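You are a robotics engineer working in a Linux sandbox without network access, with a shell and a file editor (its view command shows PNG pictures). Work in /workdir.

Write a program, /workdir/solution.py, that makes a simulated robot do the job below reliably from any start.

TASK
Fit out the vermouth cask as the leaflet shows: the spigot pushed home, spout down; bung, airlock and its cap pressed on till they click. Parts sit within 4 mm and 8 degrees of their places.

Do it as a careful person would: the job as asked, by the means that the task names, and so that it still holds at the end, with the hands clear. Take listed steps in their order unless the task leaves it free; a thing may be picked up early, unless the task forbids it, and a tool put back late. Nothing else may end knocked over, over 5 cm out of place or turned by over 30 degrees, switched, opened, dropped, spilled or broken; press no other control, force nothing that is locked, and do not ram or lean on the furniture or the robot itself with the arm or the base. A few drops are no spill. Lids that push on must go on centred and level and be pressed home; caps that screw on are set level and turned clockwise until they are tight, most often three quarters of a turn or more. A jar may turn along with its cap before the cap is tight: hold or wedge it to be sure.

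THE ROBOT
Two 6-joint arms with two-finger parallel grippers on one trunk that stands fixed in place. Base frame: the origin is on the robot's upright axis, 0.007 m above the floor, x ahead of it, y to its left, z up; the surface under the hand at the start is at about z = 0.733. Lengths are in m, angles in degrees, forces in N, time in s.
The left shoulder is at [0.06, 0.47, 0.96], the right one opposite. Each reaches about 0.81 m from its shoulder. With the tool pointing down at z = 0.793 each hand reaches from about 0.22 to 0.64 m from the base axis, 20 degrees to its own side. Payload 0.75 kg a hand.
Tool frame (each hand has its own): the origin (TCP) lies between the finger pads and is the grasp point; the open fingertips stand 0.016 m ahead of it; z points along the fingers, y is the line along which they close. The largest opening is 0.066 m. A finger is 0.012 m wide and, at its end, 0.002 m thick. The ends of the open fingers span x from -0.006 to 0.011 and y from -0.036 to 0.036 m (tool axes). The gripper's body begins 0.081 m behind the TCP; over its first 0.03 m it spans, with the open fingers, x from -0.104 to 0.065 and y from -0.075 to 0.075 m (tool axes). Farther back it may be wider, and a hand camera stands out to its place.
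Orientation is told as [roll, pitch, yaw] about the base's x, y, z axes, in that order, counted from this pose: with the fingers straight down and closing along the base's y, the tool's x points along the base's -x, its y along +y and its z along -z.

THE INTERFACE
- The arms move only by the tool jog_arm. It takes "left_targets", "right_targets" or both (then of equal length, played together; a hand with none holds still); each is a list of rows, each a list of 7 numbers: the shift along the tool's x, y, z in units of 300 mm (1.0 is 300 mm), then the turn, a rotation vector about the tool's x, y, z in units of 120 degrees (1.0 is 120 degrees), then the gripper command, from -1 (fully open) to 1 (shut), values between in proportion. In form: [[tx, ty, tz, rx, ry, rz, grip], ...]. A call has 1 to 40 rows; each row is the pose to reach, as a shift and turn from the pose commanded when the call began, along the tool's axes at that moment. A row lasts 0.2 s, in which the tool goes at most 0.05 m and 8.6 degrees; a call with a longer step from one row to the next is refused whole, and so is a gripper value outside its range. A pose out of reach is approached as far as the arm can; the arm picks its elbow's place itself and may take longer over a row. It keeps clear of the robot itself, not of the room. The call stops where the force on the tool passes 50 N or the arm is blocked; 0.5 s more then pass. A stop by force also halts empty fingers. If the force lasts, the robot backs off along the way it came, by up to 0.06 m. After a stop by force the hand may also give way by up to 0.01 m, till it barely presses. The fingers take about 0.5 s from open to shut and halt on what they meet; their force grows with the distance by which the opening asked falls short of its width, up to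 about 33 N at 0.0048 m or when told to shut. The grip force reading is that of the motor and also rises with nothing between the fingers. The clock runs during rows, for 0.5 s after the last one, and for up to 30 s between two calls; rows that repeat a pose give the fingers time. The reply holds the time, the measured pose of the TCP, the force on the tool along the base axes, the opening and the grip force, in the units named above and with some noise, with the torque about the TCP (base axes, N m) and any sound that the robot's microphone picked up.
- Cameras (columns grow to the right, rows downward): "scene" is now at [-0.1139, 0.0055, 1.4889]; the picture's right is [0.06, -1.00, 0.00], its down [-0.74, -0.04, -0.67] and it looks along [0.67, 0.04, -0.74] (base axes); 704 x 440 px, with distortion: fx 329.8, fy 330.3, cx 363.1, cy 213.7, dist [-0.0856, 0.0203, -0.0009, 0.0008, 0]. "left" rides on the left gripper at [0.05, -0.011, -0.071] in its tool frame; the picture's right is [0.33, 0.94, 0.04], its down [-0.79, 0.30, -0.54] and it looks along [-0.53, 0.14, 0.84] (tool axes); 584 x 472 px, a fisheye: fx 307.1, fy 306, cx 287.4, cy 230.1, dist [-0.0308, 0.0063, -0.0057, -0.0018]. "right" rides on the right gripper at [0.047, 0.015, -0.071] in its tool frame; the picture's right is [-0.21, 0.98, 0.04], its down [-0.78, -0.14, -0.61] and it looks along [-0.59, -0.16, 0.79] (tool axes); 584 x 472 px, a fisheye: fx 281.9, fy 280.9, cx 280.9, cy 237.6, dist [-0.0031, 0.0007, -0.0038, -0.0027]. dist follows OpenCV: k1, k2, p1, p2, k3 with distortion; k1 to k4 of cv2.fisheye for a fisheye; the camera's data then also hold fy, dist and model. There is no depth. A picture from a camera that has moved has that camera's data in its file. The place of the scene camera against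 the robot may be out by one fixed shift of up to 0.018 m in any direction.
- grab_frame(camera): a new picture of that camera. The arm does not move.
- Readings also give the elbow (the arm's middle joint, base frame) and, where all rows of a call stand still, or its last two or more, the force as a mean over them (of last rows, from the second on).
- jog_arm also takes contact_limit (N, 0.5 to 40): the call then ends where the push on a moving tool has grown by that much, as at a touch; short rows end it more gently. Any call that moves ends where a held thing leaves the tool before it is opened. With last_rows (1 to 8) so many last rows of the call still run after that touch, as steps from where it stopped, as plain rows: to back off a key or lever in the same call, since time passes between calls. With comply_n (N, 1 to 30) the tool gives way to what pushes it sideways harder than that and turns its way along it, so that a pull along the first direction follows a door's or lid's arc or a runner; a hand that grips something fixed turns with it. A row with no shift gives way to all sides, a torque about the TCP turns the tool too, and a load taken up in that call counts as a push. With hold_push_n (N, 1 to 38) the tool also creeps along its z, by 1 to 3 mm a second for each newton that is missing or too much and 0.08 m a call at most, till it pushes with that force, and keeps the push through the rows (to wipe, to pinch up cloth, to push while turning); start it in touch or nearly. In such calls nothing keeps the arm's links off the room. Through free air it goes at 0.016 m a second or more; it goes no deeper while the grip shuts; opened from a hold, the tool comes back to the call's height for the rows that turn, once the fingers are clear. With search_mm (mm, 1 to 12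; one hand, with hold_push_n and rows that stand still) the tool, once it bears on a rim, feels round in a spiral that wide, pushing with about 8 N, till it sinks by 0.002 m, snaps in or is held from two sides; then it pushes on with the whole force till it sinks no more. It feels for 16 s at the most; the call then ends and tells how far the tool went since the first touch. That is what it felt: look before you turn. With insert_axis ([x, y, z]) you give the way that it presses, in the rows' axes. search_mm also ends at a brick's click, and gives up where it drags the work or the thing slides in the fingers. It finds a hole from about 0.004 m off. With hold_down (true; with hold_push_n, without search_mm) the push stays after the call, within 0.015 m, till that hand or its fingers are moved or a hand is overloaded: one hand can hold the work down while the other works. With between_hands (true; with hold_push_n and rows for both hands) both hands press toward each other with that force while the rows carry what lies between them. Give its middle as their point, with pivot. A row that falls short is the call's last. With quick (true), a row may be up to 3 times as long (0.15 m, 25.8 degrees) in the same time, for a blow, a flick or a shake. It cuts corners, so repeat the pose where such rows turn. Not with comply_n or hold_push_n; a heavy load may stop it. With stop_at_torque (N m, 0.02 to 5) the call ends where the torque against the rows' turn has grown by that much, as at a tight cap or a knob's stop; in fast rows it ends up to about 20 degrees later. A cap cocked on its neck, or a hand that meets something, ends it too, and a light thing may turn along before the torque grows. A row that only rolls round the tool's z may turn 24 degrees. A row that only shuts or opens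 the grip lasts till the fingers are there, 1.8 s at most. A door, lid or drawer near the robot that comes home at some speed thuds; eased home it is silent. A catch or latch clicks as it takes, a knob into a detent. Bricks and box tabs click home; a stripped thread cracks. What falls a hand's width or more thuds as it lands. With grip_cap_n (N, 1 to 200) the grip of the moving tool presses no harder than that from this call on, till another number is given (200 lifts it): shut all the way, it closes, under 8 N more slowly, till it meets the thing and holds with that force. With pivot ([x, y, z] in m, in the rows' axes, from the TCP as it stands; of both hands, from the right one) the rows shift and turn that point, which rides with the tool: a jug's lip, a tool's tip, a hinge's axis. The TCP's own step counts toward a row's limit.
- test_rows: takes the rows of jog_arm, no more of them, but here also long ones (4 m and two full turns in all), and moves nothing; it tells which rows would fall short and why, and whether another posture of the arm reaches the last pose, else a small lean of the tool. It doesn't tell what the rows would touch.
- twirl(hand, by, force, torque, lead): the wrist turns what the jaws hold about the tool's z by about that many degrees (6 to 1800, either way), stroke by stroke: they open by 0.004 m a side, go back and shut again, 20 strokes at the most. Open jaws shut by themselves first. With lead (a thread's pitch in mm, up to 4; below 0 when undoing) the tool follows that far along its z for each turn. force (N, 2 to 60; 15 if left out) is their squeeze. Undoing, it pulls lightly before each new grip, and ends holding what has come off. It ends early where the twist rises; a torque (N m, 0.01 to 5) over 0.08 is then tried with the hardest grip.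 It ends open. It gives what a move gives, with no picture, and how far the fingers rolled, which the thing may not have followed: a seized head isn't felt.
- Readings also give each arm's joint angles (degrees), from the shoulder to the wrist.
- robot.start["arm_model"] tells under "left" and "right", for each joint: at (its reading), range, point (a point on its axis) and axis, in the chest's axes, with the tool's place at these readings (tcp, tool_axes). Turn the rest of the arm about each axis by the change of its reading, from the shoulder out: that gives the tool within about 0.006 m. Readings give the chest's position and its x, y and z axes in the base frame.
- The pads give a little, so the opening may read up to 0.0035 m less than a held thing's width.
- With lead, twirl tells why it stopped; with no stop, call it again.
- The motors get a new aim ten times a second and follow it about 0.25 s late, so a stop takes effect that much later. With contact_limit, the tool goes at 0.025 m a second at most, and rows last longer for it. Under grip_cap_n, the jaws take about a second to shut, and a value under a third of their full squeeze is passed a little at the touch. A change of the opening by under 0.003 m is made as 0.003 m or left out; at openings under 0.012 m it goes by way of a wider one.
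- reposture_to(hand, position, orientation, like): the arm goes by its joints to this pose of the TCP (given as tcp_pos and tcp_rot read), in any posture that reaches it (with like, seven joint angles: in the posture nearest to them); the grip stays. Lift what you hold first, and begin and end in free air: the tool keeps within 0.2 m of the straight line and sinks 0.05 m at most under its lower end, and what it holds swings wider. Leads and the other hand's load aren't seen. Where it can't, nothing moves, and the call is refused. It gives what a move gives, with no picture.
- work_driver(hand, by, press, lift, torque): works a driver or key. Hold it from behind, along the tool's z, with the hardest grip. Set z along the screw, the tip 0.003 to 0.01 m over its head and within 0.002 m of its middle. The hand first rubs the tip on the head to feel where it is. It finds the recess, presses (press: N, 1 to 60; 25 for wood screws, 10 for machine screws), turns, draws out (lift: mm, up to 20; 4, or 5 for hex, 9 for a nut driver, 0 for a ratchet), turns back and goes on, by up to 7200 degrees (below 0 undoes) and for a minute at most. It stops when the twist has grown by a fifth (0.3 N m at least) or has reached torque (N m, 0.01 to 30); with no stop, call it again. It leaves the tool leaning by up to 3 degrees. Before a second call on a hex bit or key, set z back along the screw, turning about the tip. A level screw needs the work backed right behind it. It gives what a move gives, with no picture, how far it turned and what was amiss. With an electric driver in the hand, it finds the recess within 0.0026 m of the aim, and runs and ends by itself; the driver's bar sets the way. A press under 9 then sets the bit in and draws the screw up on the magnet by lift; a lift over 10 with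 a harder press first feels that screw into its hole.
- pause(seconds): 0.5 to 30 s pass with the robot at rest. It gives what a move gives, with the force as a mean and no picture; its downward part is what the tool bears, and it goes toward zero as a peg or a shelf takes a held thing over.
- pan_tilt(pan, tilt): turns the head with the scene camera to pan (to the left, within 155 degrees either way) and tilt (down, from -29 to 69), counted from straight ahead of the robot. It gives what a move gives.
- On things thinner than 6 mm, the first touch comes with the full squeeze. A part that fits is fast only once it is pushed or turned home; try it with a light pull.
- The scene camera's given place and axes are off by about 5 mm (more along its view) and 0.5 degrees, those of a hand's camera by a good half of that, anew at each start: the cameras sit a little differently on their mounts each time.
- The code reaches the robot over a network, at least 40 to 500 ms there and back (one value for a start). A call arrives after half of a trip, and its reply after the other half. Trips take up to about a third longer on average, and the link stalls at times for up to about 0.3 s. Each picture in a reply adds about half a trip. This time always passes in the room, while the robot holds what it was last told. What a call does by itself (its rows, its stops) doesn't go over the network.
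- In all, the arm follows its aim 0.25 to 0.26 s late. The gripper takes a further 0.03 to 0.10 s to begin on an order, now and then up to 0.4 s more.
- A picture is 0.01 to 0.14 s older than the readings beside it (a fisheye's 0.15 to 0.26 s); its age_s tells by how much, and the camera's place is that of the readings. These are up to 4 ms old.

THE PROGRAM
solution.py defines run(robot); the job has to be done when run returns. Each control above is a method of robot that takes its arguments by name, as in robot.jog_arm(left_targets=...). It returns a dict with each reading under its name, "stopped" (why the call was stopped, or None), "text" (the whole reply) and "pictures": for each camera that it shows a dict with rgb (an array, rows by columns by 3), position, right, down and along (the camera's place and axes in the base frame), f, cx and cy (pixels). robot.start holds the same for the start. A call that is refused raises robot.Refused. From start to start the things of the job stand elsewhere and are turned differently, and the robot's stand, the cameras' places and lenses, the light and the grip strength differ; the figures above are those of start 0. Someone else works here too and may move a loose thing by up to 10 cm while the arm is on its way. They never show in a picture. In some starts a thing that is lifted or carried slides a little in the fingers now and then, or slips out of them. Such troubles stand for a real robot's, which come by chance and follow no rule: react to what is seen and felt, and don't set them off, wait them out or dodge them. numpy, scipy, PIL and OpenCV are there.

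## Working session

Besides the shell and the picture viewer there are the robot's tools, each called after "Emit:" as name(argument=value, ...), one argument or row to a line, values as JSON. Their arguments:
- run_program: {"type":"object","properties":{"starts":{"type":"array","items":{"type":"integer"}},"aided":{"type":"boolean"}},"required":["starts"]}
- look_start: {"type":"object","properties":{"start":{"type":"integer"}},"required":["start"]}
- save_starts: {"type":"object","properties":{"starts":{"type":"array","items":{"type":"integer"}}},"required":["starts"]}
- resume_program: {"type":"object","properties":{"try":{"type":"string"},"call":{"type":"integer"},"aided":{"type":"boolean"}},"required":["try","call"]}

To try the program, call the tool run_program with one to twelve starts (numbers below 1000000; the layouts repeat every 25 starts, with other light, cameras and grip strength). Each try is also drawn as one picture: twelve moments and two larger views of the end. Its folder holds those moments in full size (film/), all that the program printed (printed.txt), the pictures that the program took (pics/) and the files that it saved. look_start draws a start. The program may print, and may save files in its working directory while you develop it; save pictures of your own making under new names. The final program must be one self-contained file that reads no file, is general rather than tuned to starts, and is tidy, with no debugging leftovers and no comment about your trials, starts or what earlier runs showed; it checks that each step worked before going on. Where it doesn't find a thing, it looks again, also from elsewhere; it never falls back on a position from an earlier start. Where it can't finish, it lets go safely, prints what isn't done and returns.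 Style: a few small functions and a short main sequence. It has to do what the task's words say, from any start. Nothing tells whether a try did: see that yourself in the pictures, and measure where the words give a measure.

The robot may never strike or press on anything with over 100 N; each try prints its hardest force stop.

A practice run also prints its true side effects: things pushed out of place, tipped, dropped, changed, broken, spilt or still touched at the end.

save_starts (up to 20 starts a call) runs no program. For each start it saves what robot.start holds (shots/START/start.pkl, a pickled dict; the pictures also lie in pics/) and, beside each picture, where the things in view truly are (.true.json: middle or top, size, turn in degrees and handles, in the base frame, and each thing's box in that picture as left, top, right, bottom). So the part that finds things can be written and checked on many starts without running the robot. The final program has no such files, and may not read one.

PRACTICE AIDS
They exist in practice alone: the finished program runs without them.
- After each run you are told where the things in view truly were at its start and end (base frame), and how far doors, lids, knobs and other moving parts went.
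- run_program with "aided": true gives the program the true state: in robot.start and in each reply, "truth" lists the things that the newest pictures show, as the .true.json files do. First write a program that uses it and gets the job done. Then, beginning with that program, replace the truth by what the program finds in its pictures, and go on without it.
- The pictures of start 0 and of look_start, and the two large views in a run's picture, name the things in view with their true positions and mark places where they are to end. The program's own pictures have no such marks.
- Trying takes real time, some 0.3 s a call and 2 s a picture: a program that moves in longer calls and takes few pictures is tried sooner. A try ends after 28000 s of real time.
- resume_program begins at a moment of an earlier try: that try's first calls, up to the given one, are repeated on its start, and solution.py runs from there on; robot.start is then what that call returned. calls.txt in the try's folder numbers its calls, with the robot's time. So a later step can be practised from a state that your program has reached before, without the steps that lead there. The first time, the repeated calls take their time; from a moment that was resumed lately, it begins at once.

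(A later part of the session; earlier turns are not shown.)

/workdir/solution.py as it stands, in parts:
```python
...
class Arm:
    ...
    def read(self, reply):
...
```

Emit:
run_program(
  starts=[763,764,765,767,768,769,770,771,772,798,774,783],
  aided=true,
)

```text
start 763: the program ran to its end; ended at 710 s after 354 calls; force stops 0; side effects: none; picture: runs/049_start763/film.png
truly, at the start (base frame, m): vermouth cask middle [0.426, 0.184, 0.838], turned -95.0 degrees; wooden spigot middle [0.504, 0.357, 0.75], turned 82.0 degrees; spigot handle middle [0.559, -0.174, 0.757], turned 12.0 degrees; copper drip cup middle [0.25, 0.43, 0.75], turned -131.0 degrees; airlock float middle [0.614, 0.116, 0.763], turned -139.0 degrees; bored bung middle [0.441, 0.012, 0.75], turned -49.0 degrees; airlock body middle [0.452, -0.067, 0.756], turned 125.0 degrees; airlock cap middle [0.33, 0.02, 0.75], turned 37.0 degrees; fittings block middle [0.559, -0.051, 0.748], turned -78.0 degrees
truly, at the end (base frame, m): vermouth cask middle [0.425, 0.186, 0.838], turned -95.0 degrees; wooden spigot middle [0.354, 0.192, 0.81], turned -95.0 degrees; spigot handle middle [0.316, 0.195, 0.833], turned 84.0 degrees; copper drip cup middle [0.317, 0.196, 0.763], turned 67.0 degrees; airlock float middle [0.473, 0.182, 0.994], turned 38.0 degrees; bored bung middle [0.473, 0.182, 0.942], turned -110.0 degrees; airlock body middle [0.473, 0.182, 0.973], turned -120.0 degrees; airlock cap middle [0.473, 0.182, 1.014], turned 65.0 degrees; tap rest middle [0.444, 0.432, 0.758], turned -85.0 degrees
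All parts are fitted.
casL floL _ casL cupL > spiL > spiL hanR > bunL > airR > floL > capL > hanL | fitted 7 | real 1477 cpu 182

start 764: the program ran to its end; ended at 621 s after 311 calls; force stops 0; side effects: none; picture: runs/049_start764/film.png
truly, at the start (base frame, m): vermouth cask middle [0.347, 0.046, 0.837], turned 180.0 degrees; wooden spigot middle [0.377, 0.351, 0.756], turned 160.0 degrees; spigot handle middle [0.32, -0.237, 0.763], turned 3.0 degrees; copper drip cup middle [0.273, 0.309, 0.756], turned 9.0 degrees; airlock float middle [0.613, -0.064, 0.768], turned -93.0 degrees; bored bung middle [0.203, -0.276, 0.756], turned -91.0 degrees; airlock body middle [0.498, -0.016, 0.762], turned -50.0 degrees; airlock cap middle [0.295, -0.307, 0.756], turned -60.0 degrees; fittings block middle [0.419, -0.267, 0.782], turned -151.0 degrees; tap rest middle [0.486, 0.225, 0.763], turned -90.0 degrees
truly, at the end (base frame, m): vermouth cask middle [0.347, 0.046, 0.837], turned 180.0 degrees; wooden spigot middle [0.348, 0.111, 0.811], turned 180.0 degrees; spigot handle middle [0.348, 0.146, 0.832], turned -180.0 degrees; copper drip cup middle [0.347, 0.146, 0.768], turned 105.0 degrees; airlock float middle [0.348, 0.004, 0.98], turned -53.0 degrees; bored bung middle [0.347, 0.002, 0.933], turned 104.0 degrees; airlock body middle [0.347, 0.002, 0.961], turned -166.0 degrees; airlock cap middle [0.347, 0.002, 0.999], turned 33.0 degrees; fittings block middle [0.419, -0.267, 0.782], turned -151.0 degrees; tap rest middle [0.486, 0.225, 0.763], turned -90.0 degrees
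All parts are fitted.
cupL > spiL > spiL hanR _ hanL > bunR > airR > floR > capR > hanL | fitted 7 | real 1403 cpu 185

start 765: the program ran to its end; ended at 661 s after 336 calls; force stops 0; side effects: none; picture: runs/049_start765/film.png
truly, at the start (base frame, m): vermouth cask middle [0.406, 0.202, 0.833], turned -72.0 degrees; wooden spigot middle [0.35, 0.351, 0.752], turned -31.0 degrees; spigot handle middle [0.414, 0.095, 0.759], turned 125.0 degrees; copper drip cup middle [0.284, 0.459, 0.752], turned -103.0 degrees; airlock float middle [0.632, -0.082, 0.764], turned -140.0 degrees; bored bung middle [0.48, -0.164, 0.752], turned 180.0 degrees; airlock body middle [0.296, -0.048, 0.758], turned 174.0 degrees; airlock cap middle [0.386, -0.128, 0.752], turned -120.0 degrees; fittings block middle [0.504, -0.043, 0.75], turned -62.0 degrees; tap rest middle [0.415, 0.459, 0.759], turned -29.0 degrees
truly, at the end (base frame, m): vermouth cask middle [0.406, 0.202, 0.833], turned -71.0 degrees; wooden spigot middle [0.344, 0.181, 0.807], turned -71.0 degrees; spigot handle middle [0.311, 0.17, 0.828], turned 111.0 degrees; copper drip cup middle [0.311, 0.171, 0.764], turned 124.0 degrees; airlock float middle [0.448, 0.215, 0.975], turned -18.0 degrees; bored bung middle [0.447, 0.216, 0.928], turned -129.0 degrees; airlock body middle [0.447, 0.216, 0.957], turned 122.0 degrees; airlock cap middle [0.447, 0.216, 0.994], turned -113.0 degrees; tap rest middle [0.415, 0.459, 0.759], turned -29.0 degrees
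All parts are fitted.
cupL > spiL > spiL hanL > bunR _ bunL > airL > floR _ floL > capL > hanL | fitted 7 | real 1405 cpu 191

start 767: the program ran to its end; ended at 645 s after 322 calls; force stops 0; side effects: none; picture: runs/049_start767/film.png
truly, at the start (base frame, m): vermouth cask middle [0.411, 0.058, 0.851], turned -79.0 degrees; wooden spigot middle [0.568, 0.24, 0.759], turned -47.0 degrees; spigot handle middle [0.435, -0.205, 0.767], turned 51.0 degrees; copper drip cup middle [0.303, 0.215, 0.76], turned 32.0 degrees; airlock float middle [0.395, -0.293, 0.773], turned -138.0 degrees; bored bung middle [0.349, -0.213, 0.76], turned 68.0 degrees; airlock body middle [0.315, -0.083, 0.766], turned 45.0 degrees; airlock cap middle [0.493, -0.067, 0.76], turned 30.0 degrees; fittings block middle [0.53, -0.219, 0.757], turned 97.0 degrees; tap rest middle [0.411, 0.27, 0.768], turned -108.0 degrees
truly, at the end (base frame, m): vermouth cask middle [0.412, 0.058, 0.851], turned -79.0 degrees; wooden spigot middle [0.338, 0.044, 0.821], turned -79.0 degrees; spigot handle middle [0.3, 0.036, 0.846], turned 103.0 degrees; copper drip cup middle [0.301, 0.036, 0.773], turned -131.0 degrees; airlock float middle [0.461, 0.068, 1.012], turned -56.0 degrees; bored bung middle [0.46, 0.068, 0.958], turned 161.0 degrees; airlock body middle [0.46, 0.068, 0.991], turned 109.0 degrees; airlock cap middle [0.46, 0.068, 1.033], turned 7.0 degrees; tap rest middle [0.411, 0.27, 0.768], turned -108.0 degrees
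All parts are fitted.
cupL > spiL > spiR spiL hanR > bunR > airL > floR > capR > hanL | fitted 7 | real 1441 cpu 175

start 768: the program ran to its end; ended at 955 s after 406 calls; force stops 0; side effects: none; picture: runs/049_start768/film.png
truly, at the start (base frame, m): vermouth cask middle [0.397, -0.001, 0.839], turned -105.0 degrees; wooden spigot middle [0.558, 0.161, 0.753], turned -102.0 degrees; spigot handle middle [0.323, -0.2, 0.76], turned 22.0 degrees; copper drip cup middle [0.304, 0.171, 0.753], turned 22.0 degrees; airlock float middle [0.424, -0.119, 0.765], turned -146.0 degrees; bored bung middle [0.197, -0.172, 0.753], turned 79.0 degrees; airlock body middle [0.374, -0.383, 0.759], turned 126.0 degrees; airlock cap middle [0.266, -0.296, 0.753], turned -159.0 degrees; fittings block middle [0.428, -0.254, 0.751], turned -136.0 degrees; tap rest middle [0.438, 0.254, 0.76], turned -147.0 degrees
truly, at the end (base frame, m): vermouth cask middle [0.397, -0.003, 0.839], turned -104.0 degrees; wooden spigot middle [0.33, 0.015, 0.811], turned -104.0 degrees; spigot handle middle [0.294, 0.024, 0.834], turned -105.0 degrees; copper drip cup middle [0.295, 0.025, 0.765], turned 180.0 degrees; airlock float middle [0.443, -0.014, 0.99], turned 172.0 degrees; bored bung middle [0.442, -0.014, 0.94], turned -74.0 degrees; airlock body middle [0.442, -0.014, 0.97], turned -97.0 degrees; airlock cap middle [0.442, -0.014, 1.01], turned 112.0 degrees; fittings block middle [0.428, -0.254, 0.751], turned -136.0 degrees; tap rest middle [0.438, 0.254, 0.76], turned -147.0 degrees
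Looking again, because the spigot is not where it should be
All parts are fitted.
cupL > spiL ! spiL _ spiL > spiR hanR > bunR > airR > floR > capR > hanL | fitted 7 | real 1741 cpu 252

start 769: the program ran to its end; ended at 718 s after 343 calls; force stops 0; side effects: none; picture: runs/049_start769/film.png
truly, at the start (base frame, m): vermouth cask middle [0.35, 0.024, 0.833], turned -82.0 degrees; wooden spigot middle [0.453, 0.134, 0.748], turned -158.0 degrees; spigot handle middle [0.284, -0.142, 0.755], turned 63.0 degrees; copper drip cup middle [0.25, 0.198, 0.749], turned -85.0 degrees; airlock float middle [0.348, -0.085, 0.761], turned -145.0 degrees; bored bung middle [0.33, -0.191, 0.748], turned -179.0 degrees; airlock body middle [0.315, -0.255, 0.754], turned -157.0 degrees; airlock cap middle [0.464, -0.306, 0.748], turned -95.0 degrees; tap rest middle [0.375, 0.274, 0.756], turned -133.0 degrees; leaflet middle [0.602, 0.309, 0.877], turned -80.0 degrees; fittings block middle [0.476, -0.166, 0.746], turned -101.0 degrees
truly, at the end (base frame, m): vermouth cask middle [0.35, 0.023, 0.833], turned -82.0 degrees; wooden spigot middle [0.283, 0.014, 0.806], turned -82.0 degrees; spigot handle middle [0.247, 0.01, 0.828], turned -81.0 degrees; copper drip cup middle [0.248, 0.01, 0.761], turned 96.0 degrees; airlock float middle [0.395, 0.029, 0.981], turned 175.0 degrees; bored bung middle [0.396, 0.029, 0.932], turned -91.0 degrees; airlock body middle [0.396, 0.029, 0.962], turned -110.0 degrees; airlock cap middle [0.396, 0.029, 1.001], turned -131.0 degrees; tap rest middle [0.375, 0.274, 0.756], turned -133.0 degrees; leaflet middle [0.602, 0.309, 0.877], turned -80.0 degrees
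All parts are fitted.
spiL _ cupL > spiL > spiL hanR > hanL bunR > airR > floR > capR > hanL | fitted 7 | real 1494 cpu 183

start 770: the program ran to its end; ended at 751 s after 360 calls; force stops 0; side effects: none; picture: runs/049_start770/film.png
truly, at the start (base frame, m): vermouth cask middle [0.393, 0.057, 0.837], turned -94.0 degrees; wooden spigot middle [0.382, 0.332, 0.748], turned -90.0 degrees; spigot handle middle [0.525, -0.132, 0.755], turned -19.0 degrees; copper drip cup middle [0.337, -0.216, 0.748], turned 145.0 degrees; airlock float middle [0.372, -0.102, 0.761], turned -106.0 degrees; bored bung middle [0.351, -0.292, 0.748], turned 86.0 degrees; airlock body middle [0.299, -0.113, 0.754], turned -142.0 degrees; airlock cap middle [0.523, 0.218, 0.748], turned 86.0 degrees; fittings block middle [0.443, -0.179, 0.746], turned -94.0 degrees; tap rest middle [0.423, 0.247, 0.756], turned -127.0 degrees
truly, at the end (base frame, m): vermouth cask middle [0.393, 0.057, 0.837], turned -94.0 degrees; wooden spigot middle [0.321, 0.061, 0.808], turned -94.0 degrees; spigot handle middle [0.283, 0.064, 0.832], turned -93.0 degrees; copper drip cup middle [0.283, 0.064, 0.761], turned 154.0 degrees; airlock float middle [0.442, 0.052, 0.994], turned -159.0 degrees; bored bung middle [0.441, 0.054, 0.942], turned 86.0 degrees; airlock body middle [0.441, 0.054, 0.974], turned -102.0 degrees; airlock cap middle [0.441, 0.054, 1.015], turned 103.0 degrees; tap rest middle [0.423, 0.247, 0.756], turned -127.0 degrees; fittings block middle [0.443, -0.179, 0.746], turned -94.0 degrees
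Looking again, because the spigot is not where it should be
All parts are fitted.
cupR > spiL ! spiL > spiL hanR > bunR > airR > floR > capL > hanL | fitted 7 | real 1537 cpu 221

start 771: the program ran to its end; ended at 648 s after 310 calls; force stops 0; side effects: none; picture: runs/049_start771/film.png
truly, at the start (base frame, m): vermouth cask middle [0.347, 0.179, 0.841], turned -88.0 degrees; wooden spigot middle [0.361, 0.5, 0.755], turned 9.0 degrees; spigot handle middle [0.573, -0.202, 0.762], turned -164.0 degrees; copper drip cup middle [0.458, 0.318, 0.755], turned 137.0 degrees; airlock float middle [0.376, -0.187, 0.768], turned 104.0 degrees; bored bung middle [0.33, 0.044, 0.755], turned -56.0 degrees; airlock body middle [0.255, -0.14, 0.761], turned -38.0 degrees; airlock cap middle [0.594, 0.071, 0.755], turned -128.0 degrees; fittings block middle [0.481, -0.045, 0.782], turned -110.0 degrees; tap rest middle [0.365, 0.353, 0.763], turned -79.0 degrees; leaflet middle [0.628, 0.376, 0.885], turned -81.0 degrees
truly, at the end (base frame, m): vermouth cask middle [0.347, 0.179, 0.841], turned -88.0 degrees; wooden spigot middle [0.277, 0.177, 0.813], turned -88.0 degrees; spigot handle middle [0.241, 0.176, 0.836], turned -89.0 degrees; copper drip cup middle [0.243, 0.177, 0.767], turned -119.0 degrees; airlock float middle [0.392, 0.181, 0.992], turned 84.0 degrees; bored bung middle [0.393, 0.18, 0.942], turned -164.0 degrees; airlock body middle [0.393, 0.18, 0.972], turned -145.0 degrees; airlock cap middle [0.393, 0.18, 1.012], turned 104.0 degrees; tap rest middle [0.365, 0.353, 0.763], turned -79.0 degrees; leaflet middle [0.628, 0.376, 0.885], turned -81.0 degrees
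All parts are fitted.
capL _ cupL > spiL > spiL hanR > bunL > airR > floR > capL > hanL | fitted 7 | real 1424 cpu 172

start 772: the program ran to its end; ended at 687 s after 294 calls; force stops 0; side effects: none; picture: runs/049_start772/film.png
truly, at the start (base frame, m): vermouth cask middle [0.481, 0.104, 0.845], turned -87.0 degrees; wooden spigot middle [0.633, 0.426, 0.758], turned -85.0 degrees; spigot handle middle [0.467, -0.001, 0.766], turned -129.0 degrees; copper drip cup middle [0.439, -0.087, 0.759], turned 122.0 degrees; airlock float middle [0.358, -0.025, 0.772], turned -179.0 degrees; bored bung middle [0.507, -0.27, 0.759], turned -176.0 degrees; airlock body middle [0.358, -0.098, 0.765], turned -100.0 degrees; airlock cap middle [0.384, 0.32, 0.759], turned 96.0 degrees; fittings block middle [0.558, -0.126, 0.757], turned -79.0 degrees; tap rest middle [0.612, 0.34, 0.767], turned -125.0 degrees
truly, at the end (base frame, m): vermouth cask middle [0.481, 0.104, 0.845], turned -87.0 degrees; wooden spigot middle [0.411, 0.1, 0.817], turned -87.0 degrees; spigot handle middle [0.374, 0.098, 0.84], turned -87.0 degrees; copper drip cup middle [0.374, 0.099, 0.771], turned 71.0 degrees; airlock float middle [0.528, 0.106, 0.997], turned 151.0 degrees; bored bung middle [0.527, 0.106, 0.947], turned -165.0 degrees; airlock body middle [0.527, 0.106, 0.977], turned -126.0 degrees; airlock cap middle [0.527, 0.106, 1.017], turned 131.0 degrees
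All parts are fitted.
cupR > spiL > spiL hanR > bunR > airR > floL > capL > hanL | fitted 7 | real 1473 cpu 169

start 798: the program ran to its end; ended at 1020 s after 467 calls; force stops 0; side effects: none; picture: runs/049_start798/film.png
truly, at the start (base frame, m): vermouth cask middle [0.462, 0.053, 0.838], turned -91.0 degrees; wooden spigot middle [0.576, 0.172, 0.756], turned -179.0 degrees; spigot handle middle [0.448, -0.117, 0.763], turned 94.0 degrees; copper drip cup middle [0.503, -0.073, 0.757], turned -63.0 degrees; airlock float middle [0.374, -0.32, 0.768], turned 31.0 degrees; bored bung middle [0.389, -0.173, 0.756], turned -1.0 degrees; airlock body middle [0.637, -0.082, 0.762], turned 133.0 degrees; airlock cap middle [0.33, 0.171, 0.756], turned 48.0 degrees; fittings block middle [0.526, -0.218, 0.754], turned -84.0 degrees; tap rest middle [0.523, 0.294, 0.763], turned -81.0 degrees
truly, at the end (base frame, m): vermouth cask middle [0.463, 0.053, 0.838], turned -90.0 degrees; wooden spigot middle [0.397, 0.054, 0.811], turned -90.0 degrees; spigot handle middle [0.363, 0.054, 0.833], turned 88.0 degrees; copper drip cup middle [0.363, 0.053, 0.768], turned -99.0 degrees; airlock float middle [0.508, 0.053, 0.981], turned -15.0 degrees; bored bung middle [0.507, 0.053, 0.933], turned 94.0 degrees; airlock body middle [0.507, 0.053, 0.962], turned -105.0 degrees; airlock cap middle [0.507, 0.053, 0.999], turned 108.0 degrees; tap rest middle [0.523, 0.294, 0.763], turned -81.0 degrees
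Looking again, because the bung is not where it should be
All parts are fitted.
spiL _ airR _ cupR > spiL > spiL hanR > bunL ! bunR > airR > floR > capL > hanL | fitted 6 | real 1827 cpu 241

start 774: the program ran to its end; ended at 1063 s after 488 calls; force stops 0; side effects: none; picture: runs/049_start774/film.png
truly, at the start (base frame, m): vermouth cask middle [0.409, 0.057, 0.838], turned -102.0 degrees; wooden spigot middle [0.384, 0.153, 0.757], turned 167.0 degrees; spigot handle middle [0.316, -0.124, 0.764], turned -13.0 degrees; copper drip cup middle [0.518, 0.236, 0.758], turned 57.0 degrees; airlock float middle [0.37, -0.1, 0.769], turned 75.0 degrees; bored bung middle [0.457, -0.062, 0.757], turned -99.0 degrees; airlock body middle [0.298, -0.28, 0.763], turned -72.0 degrees; airlock cap middle [0.407, -0.305, 0.757], turned -156.0 degrees; fittings block middle [0.428, -0.181, 0.783], turned -96.0 degrees; tap rest middle [0.422, 0.32, 0.765], turned -45.0 degrees
truly, at the end (base frame, m): vermouth cask middle [0.409, 0.057, 0.838], turned -101.0 degrees; wooden spigot middle [0.345, 0.07, 0.812], turned -101.0 degrees; spigot handle middle [0.312, 0.077, 0.833], turned -101.0 degrees; copper drip cup middle [0.312, 0.077, 0.769], turned 142.0 degrees; airlock float middle [0.453, 0.048, 0.979], turned 106.0 degrees; bored bung middle [0.451, 0.049, 0.932], turned -110.0 degrees; airlock body middle [0.451, 0.049, 0.961], turned -113.0 degrees; airlock cap middle [0.451, 0.049, 0.998], turned 167.0 degrees; tap rest middle [0.422, 0.32, 0.765], turned -45.0 degrees; fittings block middle [0.428, -0.181, 0.783], turned -96.0 degrees
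Looking again, because the spigot is not where it should be
Looking again, because the way is out of reach
All parts are fitted.
spiL _ cupL > spiL ! spiL > hanR > ! bunR > bunL airR > floL > capR > hanL | fitted 7 | real 1816 cpu 260

start 783: the program ran to its end; ended at 656 s after 317 calls; force stops 0; side effects: none; picture: runs/049_start783/film.png
truly, at the start (base frame, m): vermouth cask middle [0.405, 0.203, 0.84], turned -91.0 degrees; wooden spigot middle [0.503, 0.487, 0.749], turned -36.0 degrees; spigot handle middle [0.289, -0.095, 0.756], turned -59.0 degrees; copper drip cup middle [0.325, 0.411, 0.749], turned -138.0 degrees; airlock float middle [0.371, 0.069, 0.762], turned -144.0 degrees; bored bung middle [0.431, -0.207, 0.749], turned 3.0 degrees; airlock body middle [0.593, 0.025, 0.755], turned 49.0 degrees; airlock cap middle [0.366, -0.214, 0.749], turned -87.0 degrees; fittings block middle [0.497, -0.112, 0.747], turned -45.0 degrees; tap rest middle [0.418, 0.379, 0.757], turned -136.0 degrees
truly, at the end (base frame, m): vermouth cask middle [0.405, 0.203, 0.84], turned -91.0 degrees; wooden spigot middle [0.331, 0.204, 0.811], turned -91.0 degrees; spigot handle middle [0.292, 0.205, 0.835], turned -92.0 degrees; copper drip cup middle [0.292, 0.205, 0.762], turned 103.0 degrees; airlock float middle [0.455, 0.202, 1.001], turned 133.0 degrees; bored bung middle [0.454, 0.202, 0.948], turned -154.0 degrees; airlock body middle [0.454, 0.202, 0.98], turned 80.0 degrees; airlock cap middle [0.454, 0.202, 1.022], turned 46.0 degrees; tap rest middle [0.418, 0.379, 0.757], turned -136.0 degrees
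All parts are fitted.
cupL > spiL > hanL > bunR _ bunL > airL > floL > capR _ capL > hanL | fitted 7 | real 1448 cpu 197
```

```bash
cd /workdir/dev && cat build.sh && ./build.sh && wc -l ../solution.py && diff -rq /workdir/src /tmp/src_049; grep -n -i "record\|open(\|pickle\|save\|truth" ../solution.py | head -20; python -c "import ast;ast.parse(open('/workdir/solution.py').read())"
```

```text
#!/bin/bash
# build.sh [dev]
cd /workdir; cat src/*.py > solution.py
[ "$1" = dev ] && cat dev/tail.py $2 >> solution.py
python3 -m py_compile solution.py && wc -l solution.py; rm -rf __pycache__
1512 solution.py
1512 ../solution.py
```

```bash
cd /workdir && cat dev/chk.py; sed -n 1,520p solution.py
```

```text
# rows: start, cask x y z yaw, spigot x y z yaw, handle x y z yaw, cup, float, bung, airlock, cap (x y z, mm)
from x import *
def nominal(k):
    T={'cask':Thing('cask',CASK,np.eye(4),k)}
    for n,p in PARTS.items(): T[n]=Thing(n,p.shape,T[p.host].pose@pose(p.seat[:3,3]*(k-1))@p.seat,k)
    M={n:(lambda c:(c.min(0)+c.max(0))/2)(t.place(t.shape.corners)) for n,t in T.items()}
    return {n:M[n]-M['cask'] for n in PARTS}
for line in sys.stdin:
    v=np.array(line.split(),float);n=int(v[0]);N=nominal(lay_k(n));c=v[1:4];R=spin(Z,-(v[4]+90)*DEG)
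    P=dict(spigot=v[5:8],handle=v[9:12],**dict(zip(('cup','float','bung','airlock','cap'),v[13:].reshape(-1,3))))
    print(n,*['%s %.1f'%(m[:3],norm(apply(R,p-c)-N[m])) for m,p in P.items()],'yaw',v[8]-v[4],(v[12]-v[4]+90)%180-90)
"""Fit out the vermouth cask: drip cup, spigot, handle, bung, airlock, float and cap.

The hand cameras survey the table, which also calibrates both arms. Each part is then
found by its outline, carried (by way of the table where it must change hands or grip),
fitted and checked by sight. Lengths are in mm, angles in radians, forces in N; poses
are 4 x 4 matrices in the base frame unless their name says otherwise.
"""
from contextlib import suppress
from copy import copy
from dataclasses import dataclass, replace
from itertools import combinations, product

import cv2
import numpy as np
from numpy.linalg import inv, norm
from scipy import ndimage, sparse
from scipy.spatial import ConvexHull
from scipy.spatial.transform import Rotation

DEG = np.pi / 180
X, Y, Z = np.eye(3)
DICE = np.random.default_rng(0)


class Setback(Exception):
    """A step did not come out as planned."""


# ---------------------------------------------------------------------------- geometry

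def pose(shift=(0, 0, 0), turn=(0, 0, 0)):
    """Rigid transforms from shifts and rotation vectors."""
    shift, turn = np.broadcast_arrays(np.asarray(shift, float), np.asarray(turn, float))
    out = np.tile(np.eye(4), shift.shape[:-1] + (1, 1))
    matrices = Rotation.from_rotvec(turn.reshape(-1, 3).copy()).as_matrix()
    out[..., :3, :3] = matrices.reshape(turn.shape + (3,))
    out[..., :3, 3] = shift
    return out


def spin(axis, angles):
    return pose(turn=np.multiply.outer(angles, axis))


def nudge(six):
    return pose(six[..., :3], six[..., 3:])


def twist(transform):
    """The shift and rotation vector of transforms, as six numbers each."""
    shift = transform[..., :3, 3]
    turn = Rotation.from_matrix(transform[..., :3, :3].reshape(-1, 3, 3)).as_rotvec()
    return np.concatenate([shift, turn.reshape(shift.shape)], -1)


def apply(transform, points):
    """Every one of the points under every one of the transforms."""
    points = np.asarray(points, float)
    if points.ndim == 1:
        return transform[..., :3, :3] @ points + transform[..., :3, 3]
    return points @ np.swapaxes(transform[..., :3, :3], -1, -2) + transform[..., None, :3, 3]


def unit(vectors):
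    return vectors / (norm(vectors, axis=-1, keepdims=True) + 1e-12)


def skew(vectors):
    return np.cross(np.eye(3), vectors[..., None, :])


def overhang(points, edges):
    """How far points lie outside the edges of a convex area, seen from above."""
    return (points[..., :2] @ edges[:, :2].T + edges[:, 2]).max(-1)


def glide(start, end, step):
    """Poses along the straight way from start to end, at most step apart."""
    way = twist(inv(start) @ end)
    count = int(max(norm(way[:3]), 150 * norm(way[3:])) / step) + 1
    return start @ nudge(np.linspace(0, way, count + 1)[1:])


# ------------------------------------------------------------------------------ shapes

def lathe(*profile, axis=Z, at=(0, 0, 0)):
    """Corners of a convex turned solid, from (radius, height) pairs."""
    around = apply(spin(axis, np.arange(24) * 15 * DEG), np.roll(axis, 1))
    return np.concatenate([radius * around + height * axis for radius, height in profile]) + at


def box(*spans):
    return np.array(list(product(*spans)), float)


def rounded(corners, radius):
    """A box with its edges rounded off."""
    ball = apply(spin(Z, np.arange(15, 360, 30) * DEG), apply(spin(Y, np.arange(15, 180, 30) * DEG), 1.035 * Z)).reshape(-1, 3)
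    return corners.mean(0) + np.sign(ball) * (np.ptp(corners, axis=0) / 2 - radius) + radius * ball


class Shape:
    """A union of convex solids, which looks alike in so many turns about its z axis.

    Solids given as clear do not hide what lies behind them."""

    def __init__(self, *solids, clear=(), turns=1):
        self.turns, self.alike = turns, spin(Z, np.arange(turns) * 2 * np.pi / turns)
        self.corners = np.concatenate([*solids, *clear])
        self.middle = (self.corners.min(0) + self.corners.max(0)) / 2
        self.radius = norm(self.corners - self.middle, axis=1).max()
        self.solids, edges = [], []
        for corners in (*solids, *clear):
            hull, middle = ConvexHull(corners), corners.mean(0)
            radius = norm(corners - middle, axis=1).max()
            self.solids.append((middle, radius, np.unique(hull.equations.round(4), axis=0)))
            for face, corner in np.argwhere(hull.neighbors > np.arange(len(hull.neighbors))[:, None]):
                normals = hull.equations[[face, hull.neighbors[face, corner]], :3]
                start, end = corners[np.delete(hull.simplices[face], corner)]
                if normals[0] @ normals[1] < .9999:
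                    count = int(norm(end - start) / np.clip(radius / 9, 3, 8)) + 1
                    edges += [(start + (end - start) * (k + .5) / count, unit(end - start), *normals)
                              for k in range(count)]
        self.opaque, self.edges = self.solids[:len(solids)], np.swapaxes(edges, 0, 1)
        points = DICE.uniform(self.corners.min(0), self.corners.max(0), (int(60 * self.radius), 3))
        self.inside = points[Thing('', self, np.eye(4)).distance(points) < 0]


@dataclass(eq=False)
class Thing:
    name: str
    shape: Shape
    pose: np.ndarray
    scale: float = 1

    def place(self, points):
        return apply(self.pose, np.asarray(points) * self.scale)

    def local(self, points):
        return apply(inv(self.pose), points) / self.scale

    @property
    def middle(self):
        return self.place(self.shape.middle)

    def distance(self, points, far=60):
        """How far points lie outside the thing, up to far."""
        points = self.local(points)
        out = np.full(points.shape[:-1], float(far))
        close = norm(points - self.shape.middle, axis=-1) < self.shape.radius + far
        points, gaps = points[close], out[close]
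        for middle, radius, planes in self.shape.solids:
            near = norm(points - middle, axis=1) - radius < gaps
            gaps[near] = np.minimum(gaps[near], (planes[:, :3] @ points[near].T + planes[:, 3:]).max(0) * self.scale)
        out[close] = gaps
        return out

    def hides(self, eye, points, margin):
        """Which of the points the thing, grown by margin, hides from the eye."""
        eye = self.local(eye)
        rays, hidden = self.local(points) - eye, np.zeros(len(points), bool)
        directions = unit(rays)
        for middle, radius, planes in self.shape.opaque:
            near = ~hidden & (norm(middle - eye) ** 2 - (directions @ (middle - eye)) ** 2 < (radius + margin) ** 2)
            if near.any():
                rate = planes[:, :3] @ rays[near].T + 1e-9
                share = (margin - planes[:, :3] @ eye - planes[:, 3])[:, None] / rate
                hidden[near] = np.where(rate < 0, share, 0).max(0) < np.where(rate > 0, share, 1).min(0)
        return hidden

    def outline(self, eye):
        """Points and directions of the edges that show from the eye."""
        points, along, first, second = self.shape.edges
        to_eye = unit(self.local(eye) - points)
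        facing = np.sort([(first * to_eye).sum(1), (second * to_eye).sum(1)], axis=0)
        shown = (facing[1] > 0) & ((facing[0] < 0) | ((first * second).sum(1) < .85))
        shown[shown] = ~self.hides(eye, self.place(points[shown]), -.15)
        return self.place(points[shown]), along[shown] @ self.pose[:3, :3].T


def staves(*profile):
    return lathe(*profile, axis=X, at=110.7 * Z)


def disc(radius, height, **place):
    return lathe((radius, height - .1), (radius, height), **place)


ROUND = 360
HOOPS = [(71.4, 34.9), (70, 48.1), (65.4, 75.9), (61.7, 92.8)]
BOARD = box((-184.8, 84.6), (-59.7, 59.7), (.5, 10))
CASK = Shape(staves((71.4, -34.9), (72.1, 0), (71.4, 34.9)),
             *[staves(*np.multiply(HOOPS[k:k + 2], (1, end))) for k in range(3) for end in (1, -1)],
             *[box((54.2 * end, 69.6 * end), (-55, 55), (10, 62)) for end in (1, -1)],
             BOARD, lathe((19.1, 175), (19.1, 195)),
             clear=[disc(13.8, 195.1), disc(25, 15.8, at=-150 * X), disc(29, 15.5, at=-150 * X)])
BLOCK = Shape(box((-85, 85), (-40, 40), (0, 22)), turns=2)
REST = Shape(box((-60, 60), (-25, 25), (0, 7.3)),
             *[box(x, y, (7.3, top)) for x in ((-15.8, -8.2), (36.3, 43.9))
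               for y, top in (((-20, 20), 31.2), ((-20, -11), 40.3), ((11, 20), 40.3))])
LEAFLET = Shape(np.r_[box((-212, 212), (0, 1), [4]), box((-212, 212), (153, 154), [268])],
                box((-212, 212), (1, 120), (0, 3)))
CUP = Shape(lathe((21.4, 0), (26, 26)), turns=ROUND)
SPIGOT = Shape(lathe((8.3, 0), (9.3, 25.4)), lathe((12.4, 25.4), (12.4, 33.4)), lathe((9.5, 33.4), (9.5, 80)),
               lathe((13.5, -10.6), (13.5, 14.2), axis=X, at=83.4 * Z), lathe((6.5, -10), (5, -29.6), axis=X, at=83.4 * Z),
               clear=[disc(6.8, 14.3, axis=X, at=83.4 * Z)])
HANDLE = Shape(lathe((5.1, 0), (5.1, 17.3)), lathe((8.8, 17.3), (8.8, 22.2)),
               rounded(box((-4.1, 4.1), (-16.8, 16.8), (22.5, 39.5)), 2.4), turns=2)
BUNG = Shape(lathe((11, 0), (12.2, 12)), lathe((17, 12), (17, 26)), clear=[disc(6, 26.1)], turns=ROUND)
AIRLOCK = Shape(lathe((3.8, 0), (3.8, 16.5)), lathe((3.8, 15.5), (19, 23.5), (19, 66)), turns=ROUND)
FLOAT = Shape(lathe((12.5, 0), (12.5, 31.5), (4.4, 36.5)), lathe((4.4, 35.5), (4.4, 51.2)), turns=ROUND)
CAP = Shape(lathe((22.4, 0), (22.4, 10)), lathe((15.8, 10), (15.8, 25.4)), turns=ROUND)
PLATFORM = Thing('platform', Shape(box((-300, 178), (-620, 620), (0, 838))), np.eye(4))
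UNSEEN = Thing('unseen', Shape(box((180, 1e3), (-1e3, 1e3), (0, 980)), box((560, 1e3), (-1e3, 1e3), (0, 1040))), np.eye(4))
TABLE = Shape(box((0, 1e3), (-1e3, 1e3), (-50, 0)))


@dataclass
class Part:
    """What a part looks like, and where and how it is fitted to its host."""
    shape: Shape
    colour: str
    host: str
    seat: np.ndarray        # its pose in the host's frame
    depth: float            # how far it goes in, along its own -z
    snaps: bool = False
    stands: bool = True


PARTS = {  # in the leaflet's order
    'cup': Part(CUP, 'red', 'cask', pose((-150, 0, 12)), 6),
    'spigot': Part(SPIGOT, 'wood', 'cask', pose((-67.2, 0, 79.6), -90 * DEG * Y), 25.5, stands=False),
    'handle': Part(HANDLE, 'dark', 'spigot', pose((-3.1, 0, 83.4), 90 * DEG * Y), 17.5),
    'bung': Part(BUNG, 'red', 'cask', pose(184.5 * Z), 10.5, snaps=True),
    'airlock': Part(AIRLOCK, 'clear', 'bung', pose(9.6 * Z), 16.5, snaps=True, stands=False),
    'float': Part(FLOAT, 'yellow', 'airlock', pose(25.5 * Z), 41),
    'cap': Part(CAP, 'blue', 'airlock', pose(59 * Z), 7, snaps=True),
}
AROUND = np.arange(0, 360, 15) * DEG
ALONG_X, ALONG_Y = AROUND[6::12], AROUND[::12]
HOLDS = {  # heights at which a thing may be pinched, with its thickness there and the ways the jaws may close
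    'cask': [(191.5, 38.2, ALONG_X)],
    'cup': [(18, 51, AROUND)],
    'spigot': [(50, 19, AROUND), (58, 19, AROUND)],
    'handle': [(33, 8.2, ALONG_X), (31, 33.6, ALONG_Y)],
    'bung': [(20, 34, AROUND), (22.5, 34, AROUND)],
    'airlock': [(38, 38, AROUND), (52, 38, AROUND)],
    'float': [(49, 9, AROUND), (24, 25, AROUND)],
    'cap': [(19, 31.6, AROUND), (22, 31.6, AROUND), (5, 44.8, AROUND)],
}


def nearest_alike(place, thing):
    """Of the poses in which a thing at this place looks the same, the one nearest to its own."""
    turn, step = inv(place) @ thing.pose, 2 * np.pi / thing.shape.turns
    return place @ spin(Z, step * round(np.arctan2(turn[1, 0] - turn[0, 1], turn[0, 0] + turn[1, 1]) / step))


# -------------------------------------------------------------------------------- arms

JOINT_AXES = np.array([Z, Y, Y, Z, Y, Z])
LINKS = np.array([0 * Z, 0 * Z, 59.55 * X + 300 * Z, 300 * Z, 0 * Z, 199.7 * Z])
JOINT_RANGE = np.array([[-172, -100, 22, -172, -101, -172], [172, 68, 174, 172, 122, 172]]) * DEG
STIFFNESS = np.array([43, 230, 280, 78, 90, 10]) * 1e3
WEIGHTS = [(1, (40, 0, 204), 8), (2, (0, 0, 188), 7), (5, (-10, 0, -130), 9)]
FINGERS_DOWN = spin(Y, np.pi)
OPEN, PINCH = 66, np.array([2.7, 0, 10.5])
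FINGER = np.r_[box((-2, 7.5), (0, 2), [16.5]), box((-20, 22.5), [4], [-32]), box((-20, 21), [27.5], [-37]),
               box((-23, 29), (5, 26.5), [-70])]
FINGERS = {side: Shape(FINGER * [1, side, 1]) for side in (1, -1)}


def chain(base, joints):
    """The frame after each joint; the last one is the tool's."""
    frames = [base]
    for index, (link, axis) in enumerate(zip(LINKS, JOINT_AXES)):
        frames.append(frames[-1] @ pose(link, joints[..., index, None] * axis))
    return frames[1:]


class Arm:
    """One arm, in its true joint angles: the readings plus the calibrated offsets."""

    def __init__(self, robot, side):
        self.robot, self.side = robot, side
        self.sign = 1 if side == 'left' else -1
        self.shoulder = np.array([60, 470 * self.sign, 960.])
        self.errors, self.heading, self.grip = np.zeros((3, 6)), np.zeros(6), OPEN
        self.load, self.grasp, self.heard_click = None, None, False
        self.read(robot.start)
        self.stated_mount = inv(self.stated) @ camera_pose(robot.start['pictures'][side])
        self.reset_aim()

    def tool_at(self, joints):
        return chain(self.base, joints)[-1]

    def stated_at(self, readings):
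        return chain(pose(self.shoulder), readings)[-1]

    def postures(self, tool):
        """Both elbow-up joint solutions for tool poses; NaN where out of reach."""
        upper, lower, hand = norm(LINKS[[2, 3, 5]], axis=1)
        crank = np.arctan2(LINKS[2, 0], LINKS[2, 2])
        tool = inv(self.base) @ tool
        x, y, z = np.moveaxis(apply(tool, -hand * Z), -1, 0)
        cosine = (x * x + y * y + z * z - upper ** 2 - lower ** 2) / (2 * upper * lower)
        bend, waist = np.arccos(np.clip(cosine, -1, 1)), np.arctan2(y, x)
        lean = np.arctan2(np.hypot(x, y), z) - np.arctan2(lower * np.sin(bend), upper + lower * cosine)
        wrist = spin(Y, -lean - bend) @ spin(Z, -waist) @ tool
        both = np.array([np.stack([waist, lean - crank, bend + crank,
                                   np.arctan2(flip * wrist[..., 1, 2], flip * wrist[..., 0, 2]),
                                   flip * np.arccos(np.clip(wrist[..., 2, 2], -1, 1)),
                                   np.arctan2(flip * wrist[..., 2, 1], -flip * wrist[..., 2, 0])], -1)
                         for flip in (1, -1)])
        return np.where(np.abs(cosine)[..., None] < 1, both, np.nan)

    def solve(self, tools):
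        """Joint angles along a run of tool poses that begins near the present posture."""
        path = [self.joints]
        for options in np.swapaxes(self.postures(np.asarray(tools)), 0, 1):
            if np.isnan(options).any():
                raise Setback('the way is out of reach')
            path.append(options[norm(options - path[-1], axis=1).argmin()])
        return np.array(path[1:])

    def torques(self, joints, link, point, force):
        """The joint torques of a force that acts at a point of a link."""
        frames = np.array(chain(self.base, joints))
        axes = np.einsum('nij,nj->ni', frames[:, :3, :3], JOINT_AXES)
        levers = apply(frames[link], point) - frames[:, :3, 3]
        return np.cross(axes, levers) @ force * (np.arange(6) <= link)

    def lag(self, joints):
        """How far the aim must lead each joint against weight and friction."""
        load = sum(self.torques(joints, link, point, -weight * Z) for link, point, weight in WEIGHTS) / 1e3
        friction = np.array([.15, .4, .38, .15, .2, .15]) + np.array([0, .1, 0, 0, 0, 0]) * np.abs(load)
        sag = np.array([0, .14, 0, 0, 0, 0]) + np.array([0, .16, .085, .7, .5, 0]) * load
        return (self.heading * friction - sag) * DEG

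    @property
    def joints(self):
        return self.reading + self.offset

    @property
    def tool(self):
        return self.tool_at(self.joints)

    @property
    def mount(self):
        return self.stated_mount @ nudge(self.errors[2])

    @property
    def base(self):
        return pose(self.shoulder) @ nudge(self.errors[0])

    @property
    def offset(self):
        return self.errors[1]

    def ask(self, control, **arguments):
        try:
            reply = getattr(self.robot, control)(**arguments)
        except self.robot.Refused as reason:
            raise Setback(reason) from None
        self.heard_click |= any(line.startswith('heard') and ('snap' in line or 'click' in line)
                                for line in reply['text'].splitlines())
        return reply

    def read(self, reply):
        turn = Rotation.from_euler('xyz', reply[self.side + '_tcp_rot'], degrees=True).as_rotvec()
        self.stated = pose(np.array(reply[self.side + '_tcp_pos']) * 1e3, turn) @ FINGERS_DOWN
        angles = np.array(reply[self.side + '_joint angles']) * DEG
        angles[::2] *= -self.sign
        self.reading = self.sharpen(np.delete(angles, 2), self.stated)
        self.width = reply[self.side + '_gripper_width'] * 1e3
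        if self.load:
            self.load.pose = self.tool @ self.grasp

    def sharpen(self, joints, tool):
        """Refine rounded joint readings by the finer reading of the tool's pose."""
        here, scale = inv(self.stated_at(joints)), np.repeat([1, 1 / DEG], 3)
        slope = twist(here @ self.stated_at(joints + 1e-5 * np.eye(6))) * scale * 1e5
        return joints + np.linalg.solve(slope @ slope.T + np.eye(6) / DEG ** 2, slope @ (twist(here @ tool) * scale))

    def reset_aim(self):
        """Hold the present posture by an absolute command, so that the commanded pose is known."""
        self.heading = np.zeros(6)
        aim = self.aim_for(self.joints)
        tool, like = self.stated_at(aim), np.insert(aim, 2, 0) / DEG
        like[::2] *= -self.sign
        turn = Rotation.from_matrix((tool @ FINGERS_DOWN)[:3, :3]).as_euler('xyz', degrees=True)
        self.read(self.ask('reposture_to', hand=self.side, position=(tool[:3, 3] / 1e3).tolist(),
                           orientation=turn.tolist(), like=like.tolist()))
        self.aim = aim

    def aim_for(self, joints, force=0 * Z, point=0 * Z):
        """The command that holds a posture while a point of the tool pushes with a force."""
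        return joints - self.offset + self.lag(joints) + self.torques(joints, 5, point, force) / STIFFNESS

    def follow(self, path):
        """Move through joint postures."""
        aims, self.goal = [self.aim], self.joints
        for joints in path:
            self.heading = np.clip(self.heading + (joints - self.goal) / (.15 * DEG), -1, 1)
            aims += self.steps(aims[-1], self.aim_for(joints))
            self.goal = joints
        self.play(aims[1:])
        if norm((self.tool - self.tool_at(self.goal))[:3, 3]) > 25:
            self.reset_aim()
            raise Setback(f'the {self.side} arm fell short')

    def steps(self, start, end):
        """Aims from start to end, close enough together to be rows."""
        for count in range(1, 200):
            aims = np.linspace(start, end, count + 1)
            tools = self.stated_at(aims)
            way = twist(inv(tools[:-1]) @ tools[1:])
            if norm(way[:, :3], axis=1).max() < 40 and norm(way[:, 3:], axis=1).max() < 8 * DEG \
                    and np.abs(end - start).max() < 10 * DEG * count:
                return list(aims[1:])

    def play(self, aims):
        """Send the arm through these aims, and let it come to rest."""
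        aims = np.array(aims + aims[-1:] * 2)
        for batch in np.array_split(aims, len(aims) // 22 + 1):
            rows = twist(inv(self.stated_at(self.aim)) @ self.stated_at(batch)) / np.repeat([300, 120 * DEG], 3)
            rows = np.c_[rows, np.full(len(rows), 1 - 2 * self.grip / OPEN)]
            reply = self.ask('jog_arm', **{self.side + '_targets': rows.tolist()})
            self.read(reply)
            self.aim = self.reading if reply['stopped'] else batch[-1]
            if reply['stopped']:
                self.reset_aim()
                raise Setback(reply['stopped'])

    def line(self, tool, step=15):
        self.follow(self.solve(glide(self.tool, tool, step)))

    def settle(self, tool, within=1.5):
        """Go straight to a pose, and correct until the readings agree with it."""
        self.line(tool, 10)
        for _ in range(3):
            if norm(twist(inv(tool) @ self.tool) * np.repeat([1, 40], 3)) < within:
                break
            self.line(tool)

    def push(self, force, point=0 * Z):
        """Bear with a force on whatever keeps this point of the tool from its last goal."""
        self.heading = np.zeros(6)
        self.play(self.steps(self.aim, self.aim_for(self.goal, force, point)))

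    def set_grip(self, width):
        self.grip = min(width, OPEN)
        self.play([self.aim])

    def look(self):
        return View(self, self.ask('grab_frame', camera=self.side)['pictures'][self.side])


def camera_pose(picture):
    axes = np.array([picture['right'], picture['down'], picture['along']]).T
    return pose(np.array(picture['position']) * 1e3, Rotation.from_matrix(axes).as_rotvec())


# ------------------------------------------------------------------------------ vision

class View:
    """A picture from a hand camera."""

    def __init__(self, arm, picture):
        self.arm, self.picture, self.stated = arm, picture, camera_pose(picture)
        self.reading, self.width = arm.reading, arm.width
        self.locate()

    def camera_for(self, errors):
        """Where the camera was, given errors of the arm's base, its joints and the camera's mount."""
        base, joints, mount = np.moveaxis(errors, -2, 0)
        tool = chain(pose(self.arm.shoulder) @ nudge(base), self.reading + joints)[-1]
        return tool @ inv(self.arm.stated_at(self.reading)) @ self.stated @ nudge(mount)

    def locate(self):
        """Work out from the arm's calibration where the camera and the fingers were."""
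        self.camera = self.camera_for(self.arm.errors)
        self.eye, self.tool = self.camera[:3, 3], self.camera @ inv(self.arm.mount)
        self.screens = [Thing('finger', shape, self.tool @ pose(side * self.width / 2 * Y))
                        for side, shape in FINGERS.items()]

    def bend(self, angles):
        return np.polyval([*self.picture['dist'][::-1], 1], np.minimum(angles ** 2, 1.7))

    def project(self, points):
        x, y, z = np.moveaxis(apply(inv(self.camera), points), -1, 0)
        off_axis, lens = np.hypot(x, y) + 1e-9, self.picture
        angles = np.arctan2(off_axis, z)
        stretch = angles * self.bend(angles) / off_axis
        return np.stack([lens['cx'] + lens['f'] * stretch * x, lens['cy'] + lens['fy'] * stretch * y], -1)

    def rays(self, pixels):
        """Directions, in the camera's axes, in which pixels look."""
        lens = self.picture
        flat = (pixels - [lens['cx'], lens['cy']]) / [lens['f'], lens['fy']]
        angles = bent = norm(flat, axis=1, keepdims=True)
        for _ in range(10):
            angles = bent / self.bend(angles)
        return np.c_[np.sin(angles) * unit(flat), np.cos(angles)]

    def sees(self, points, screens=(), margin=1.5):
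        """Which points are in the picture, and behind neither the fingers nor the screens."""
        half = np.array(self.picture['rgb'].shape[1::-1]) / 2
        spread = np.abs(self.project(points) - half)
        seen = (spread < half - 4).all(1) & (norm(spread, axis=1) < .82 * norm(half))
        for thing in (*self.screens, *screens):
            seen[seen] = ~thing.hides(self.eye, points[seen], margin)
        return seen


def sample(image, pixels):
    """Values of an image at a two-dimensional array of pixels."""
    return cv2.remap(image, pixels.astype(np.float32), None, cv2.INTER_LINEAR, borderMode=cv2.BORDER_REPLICATE)
```

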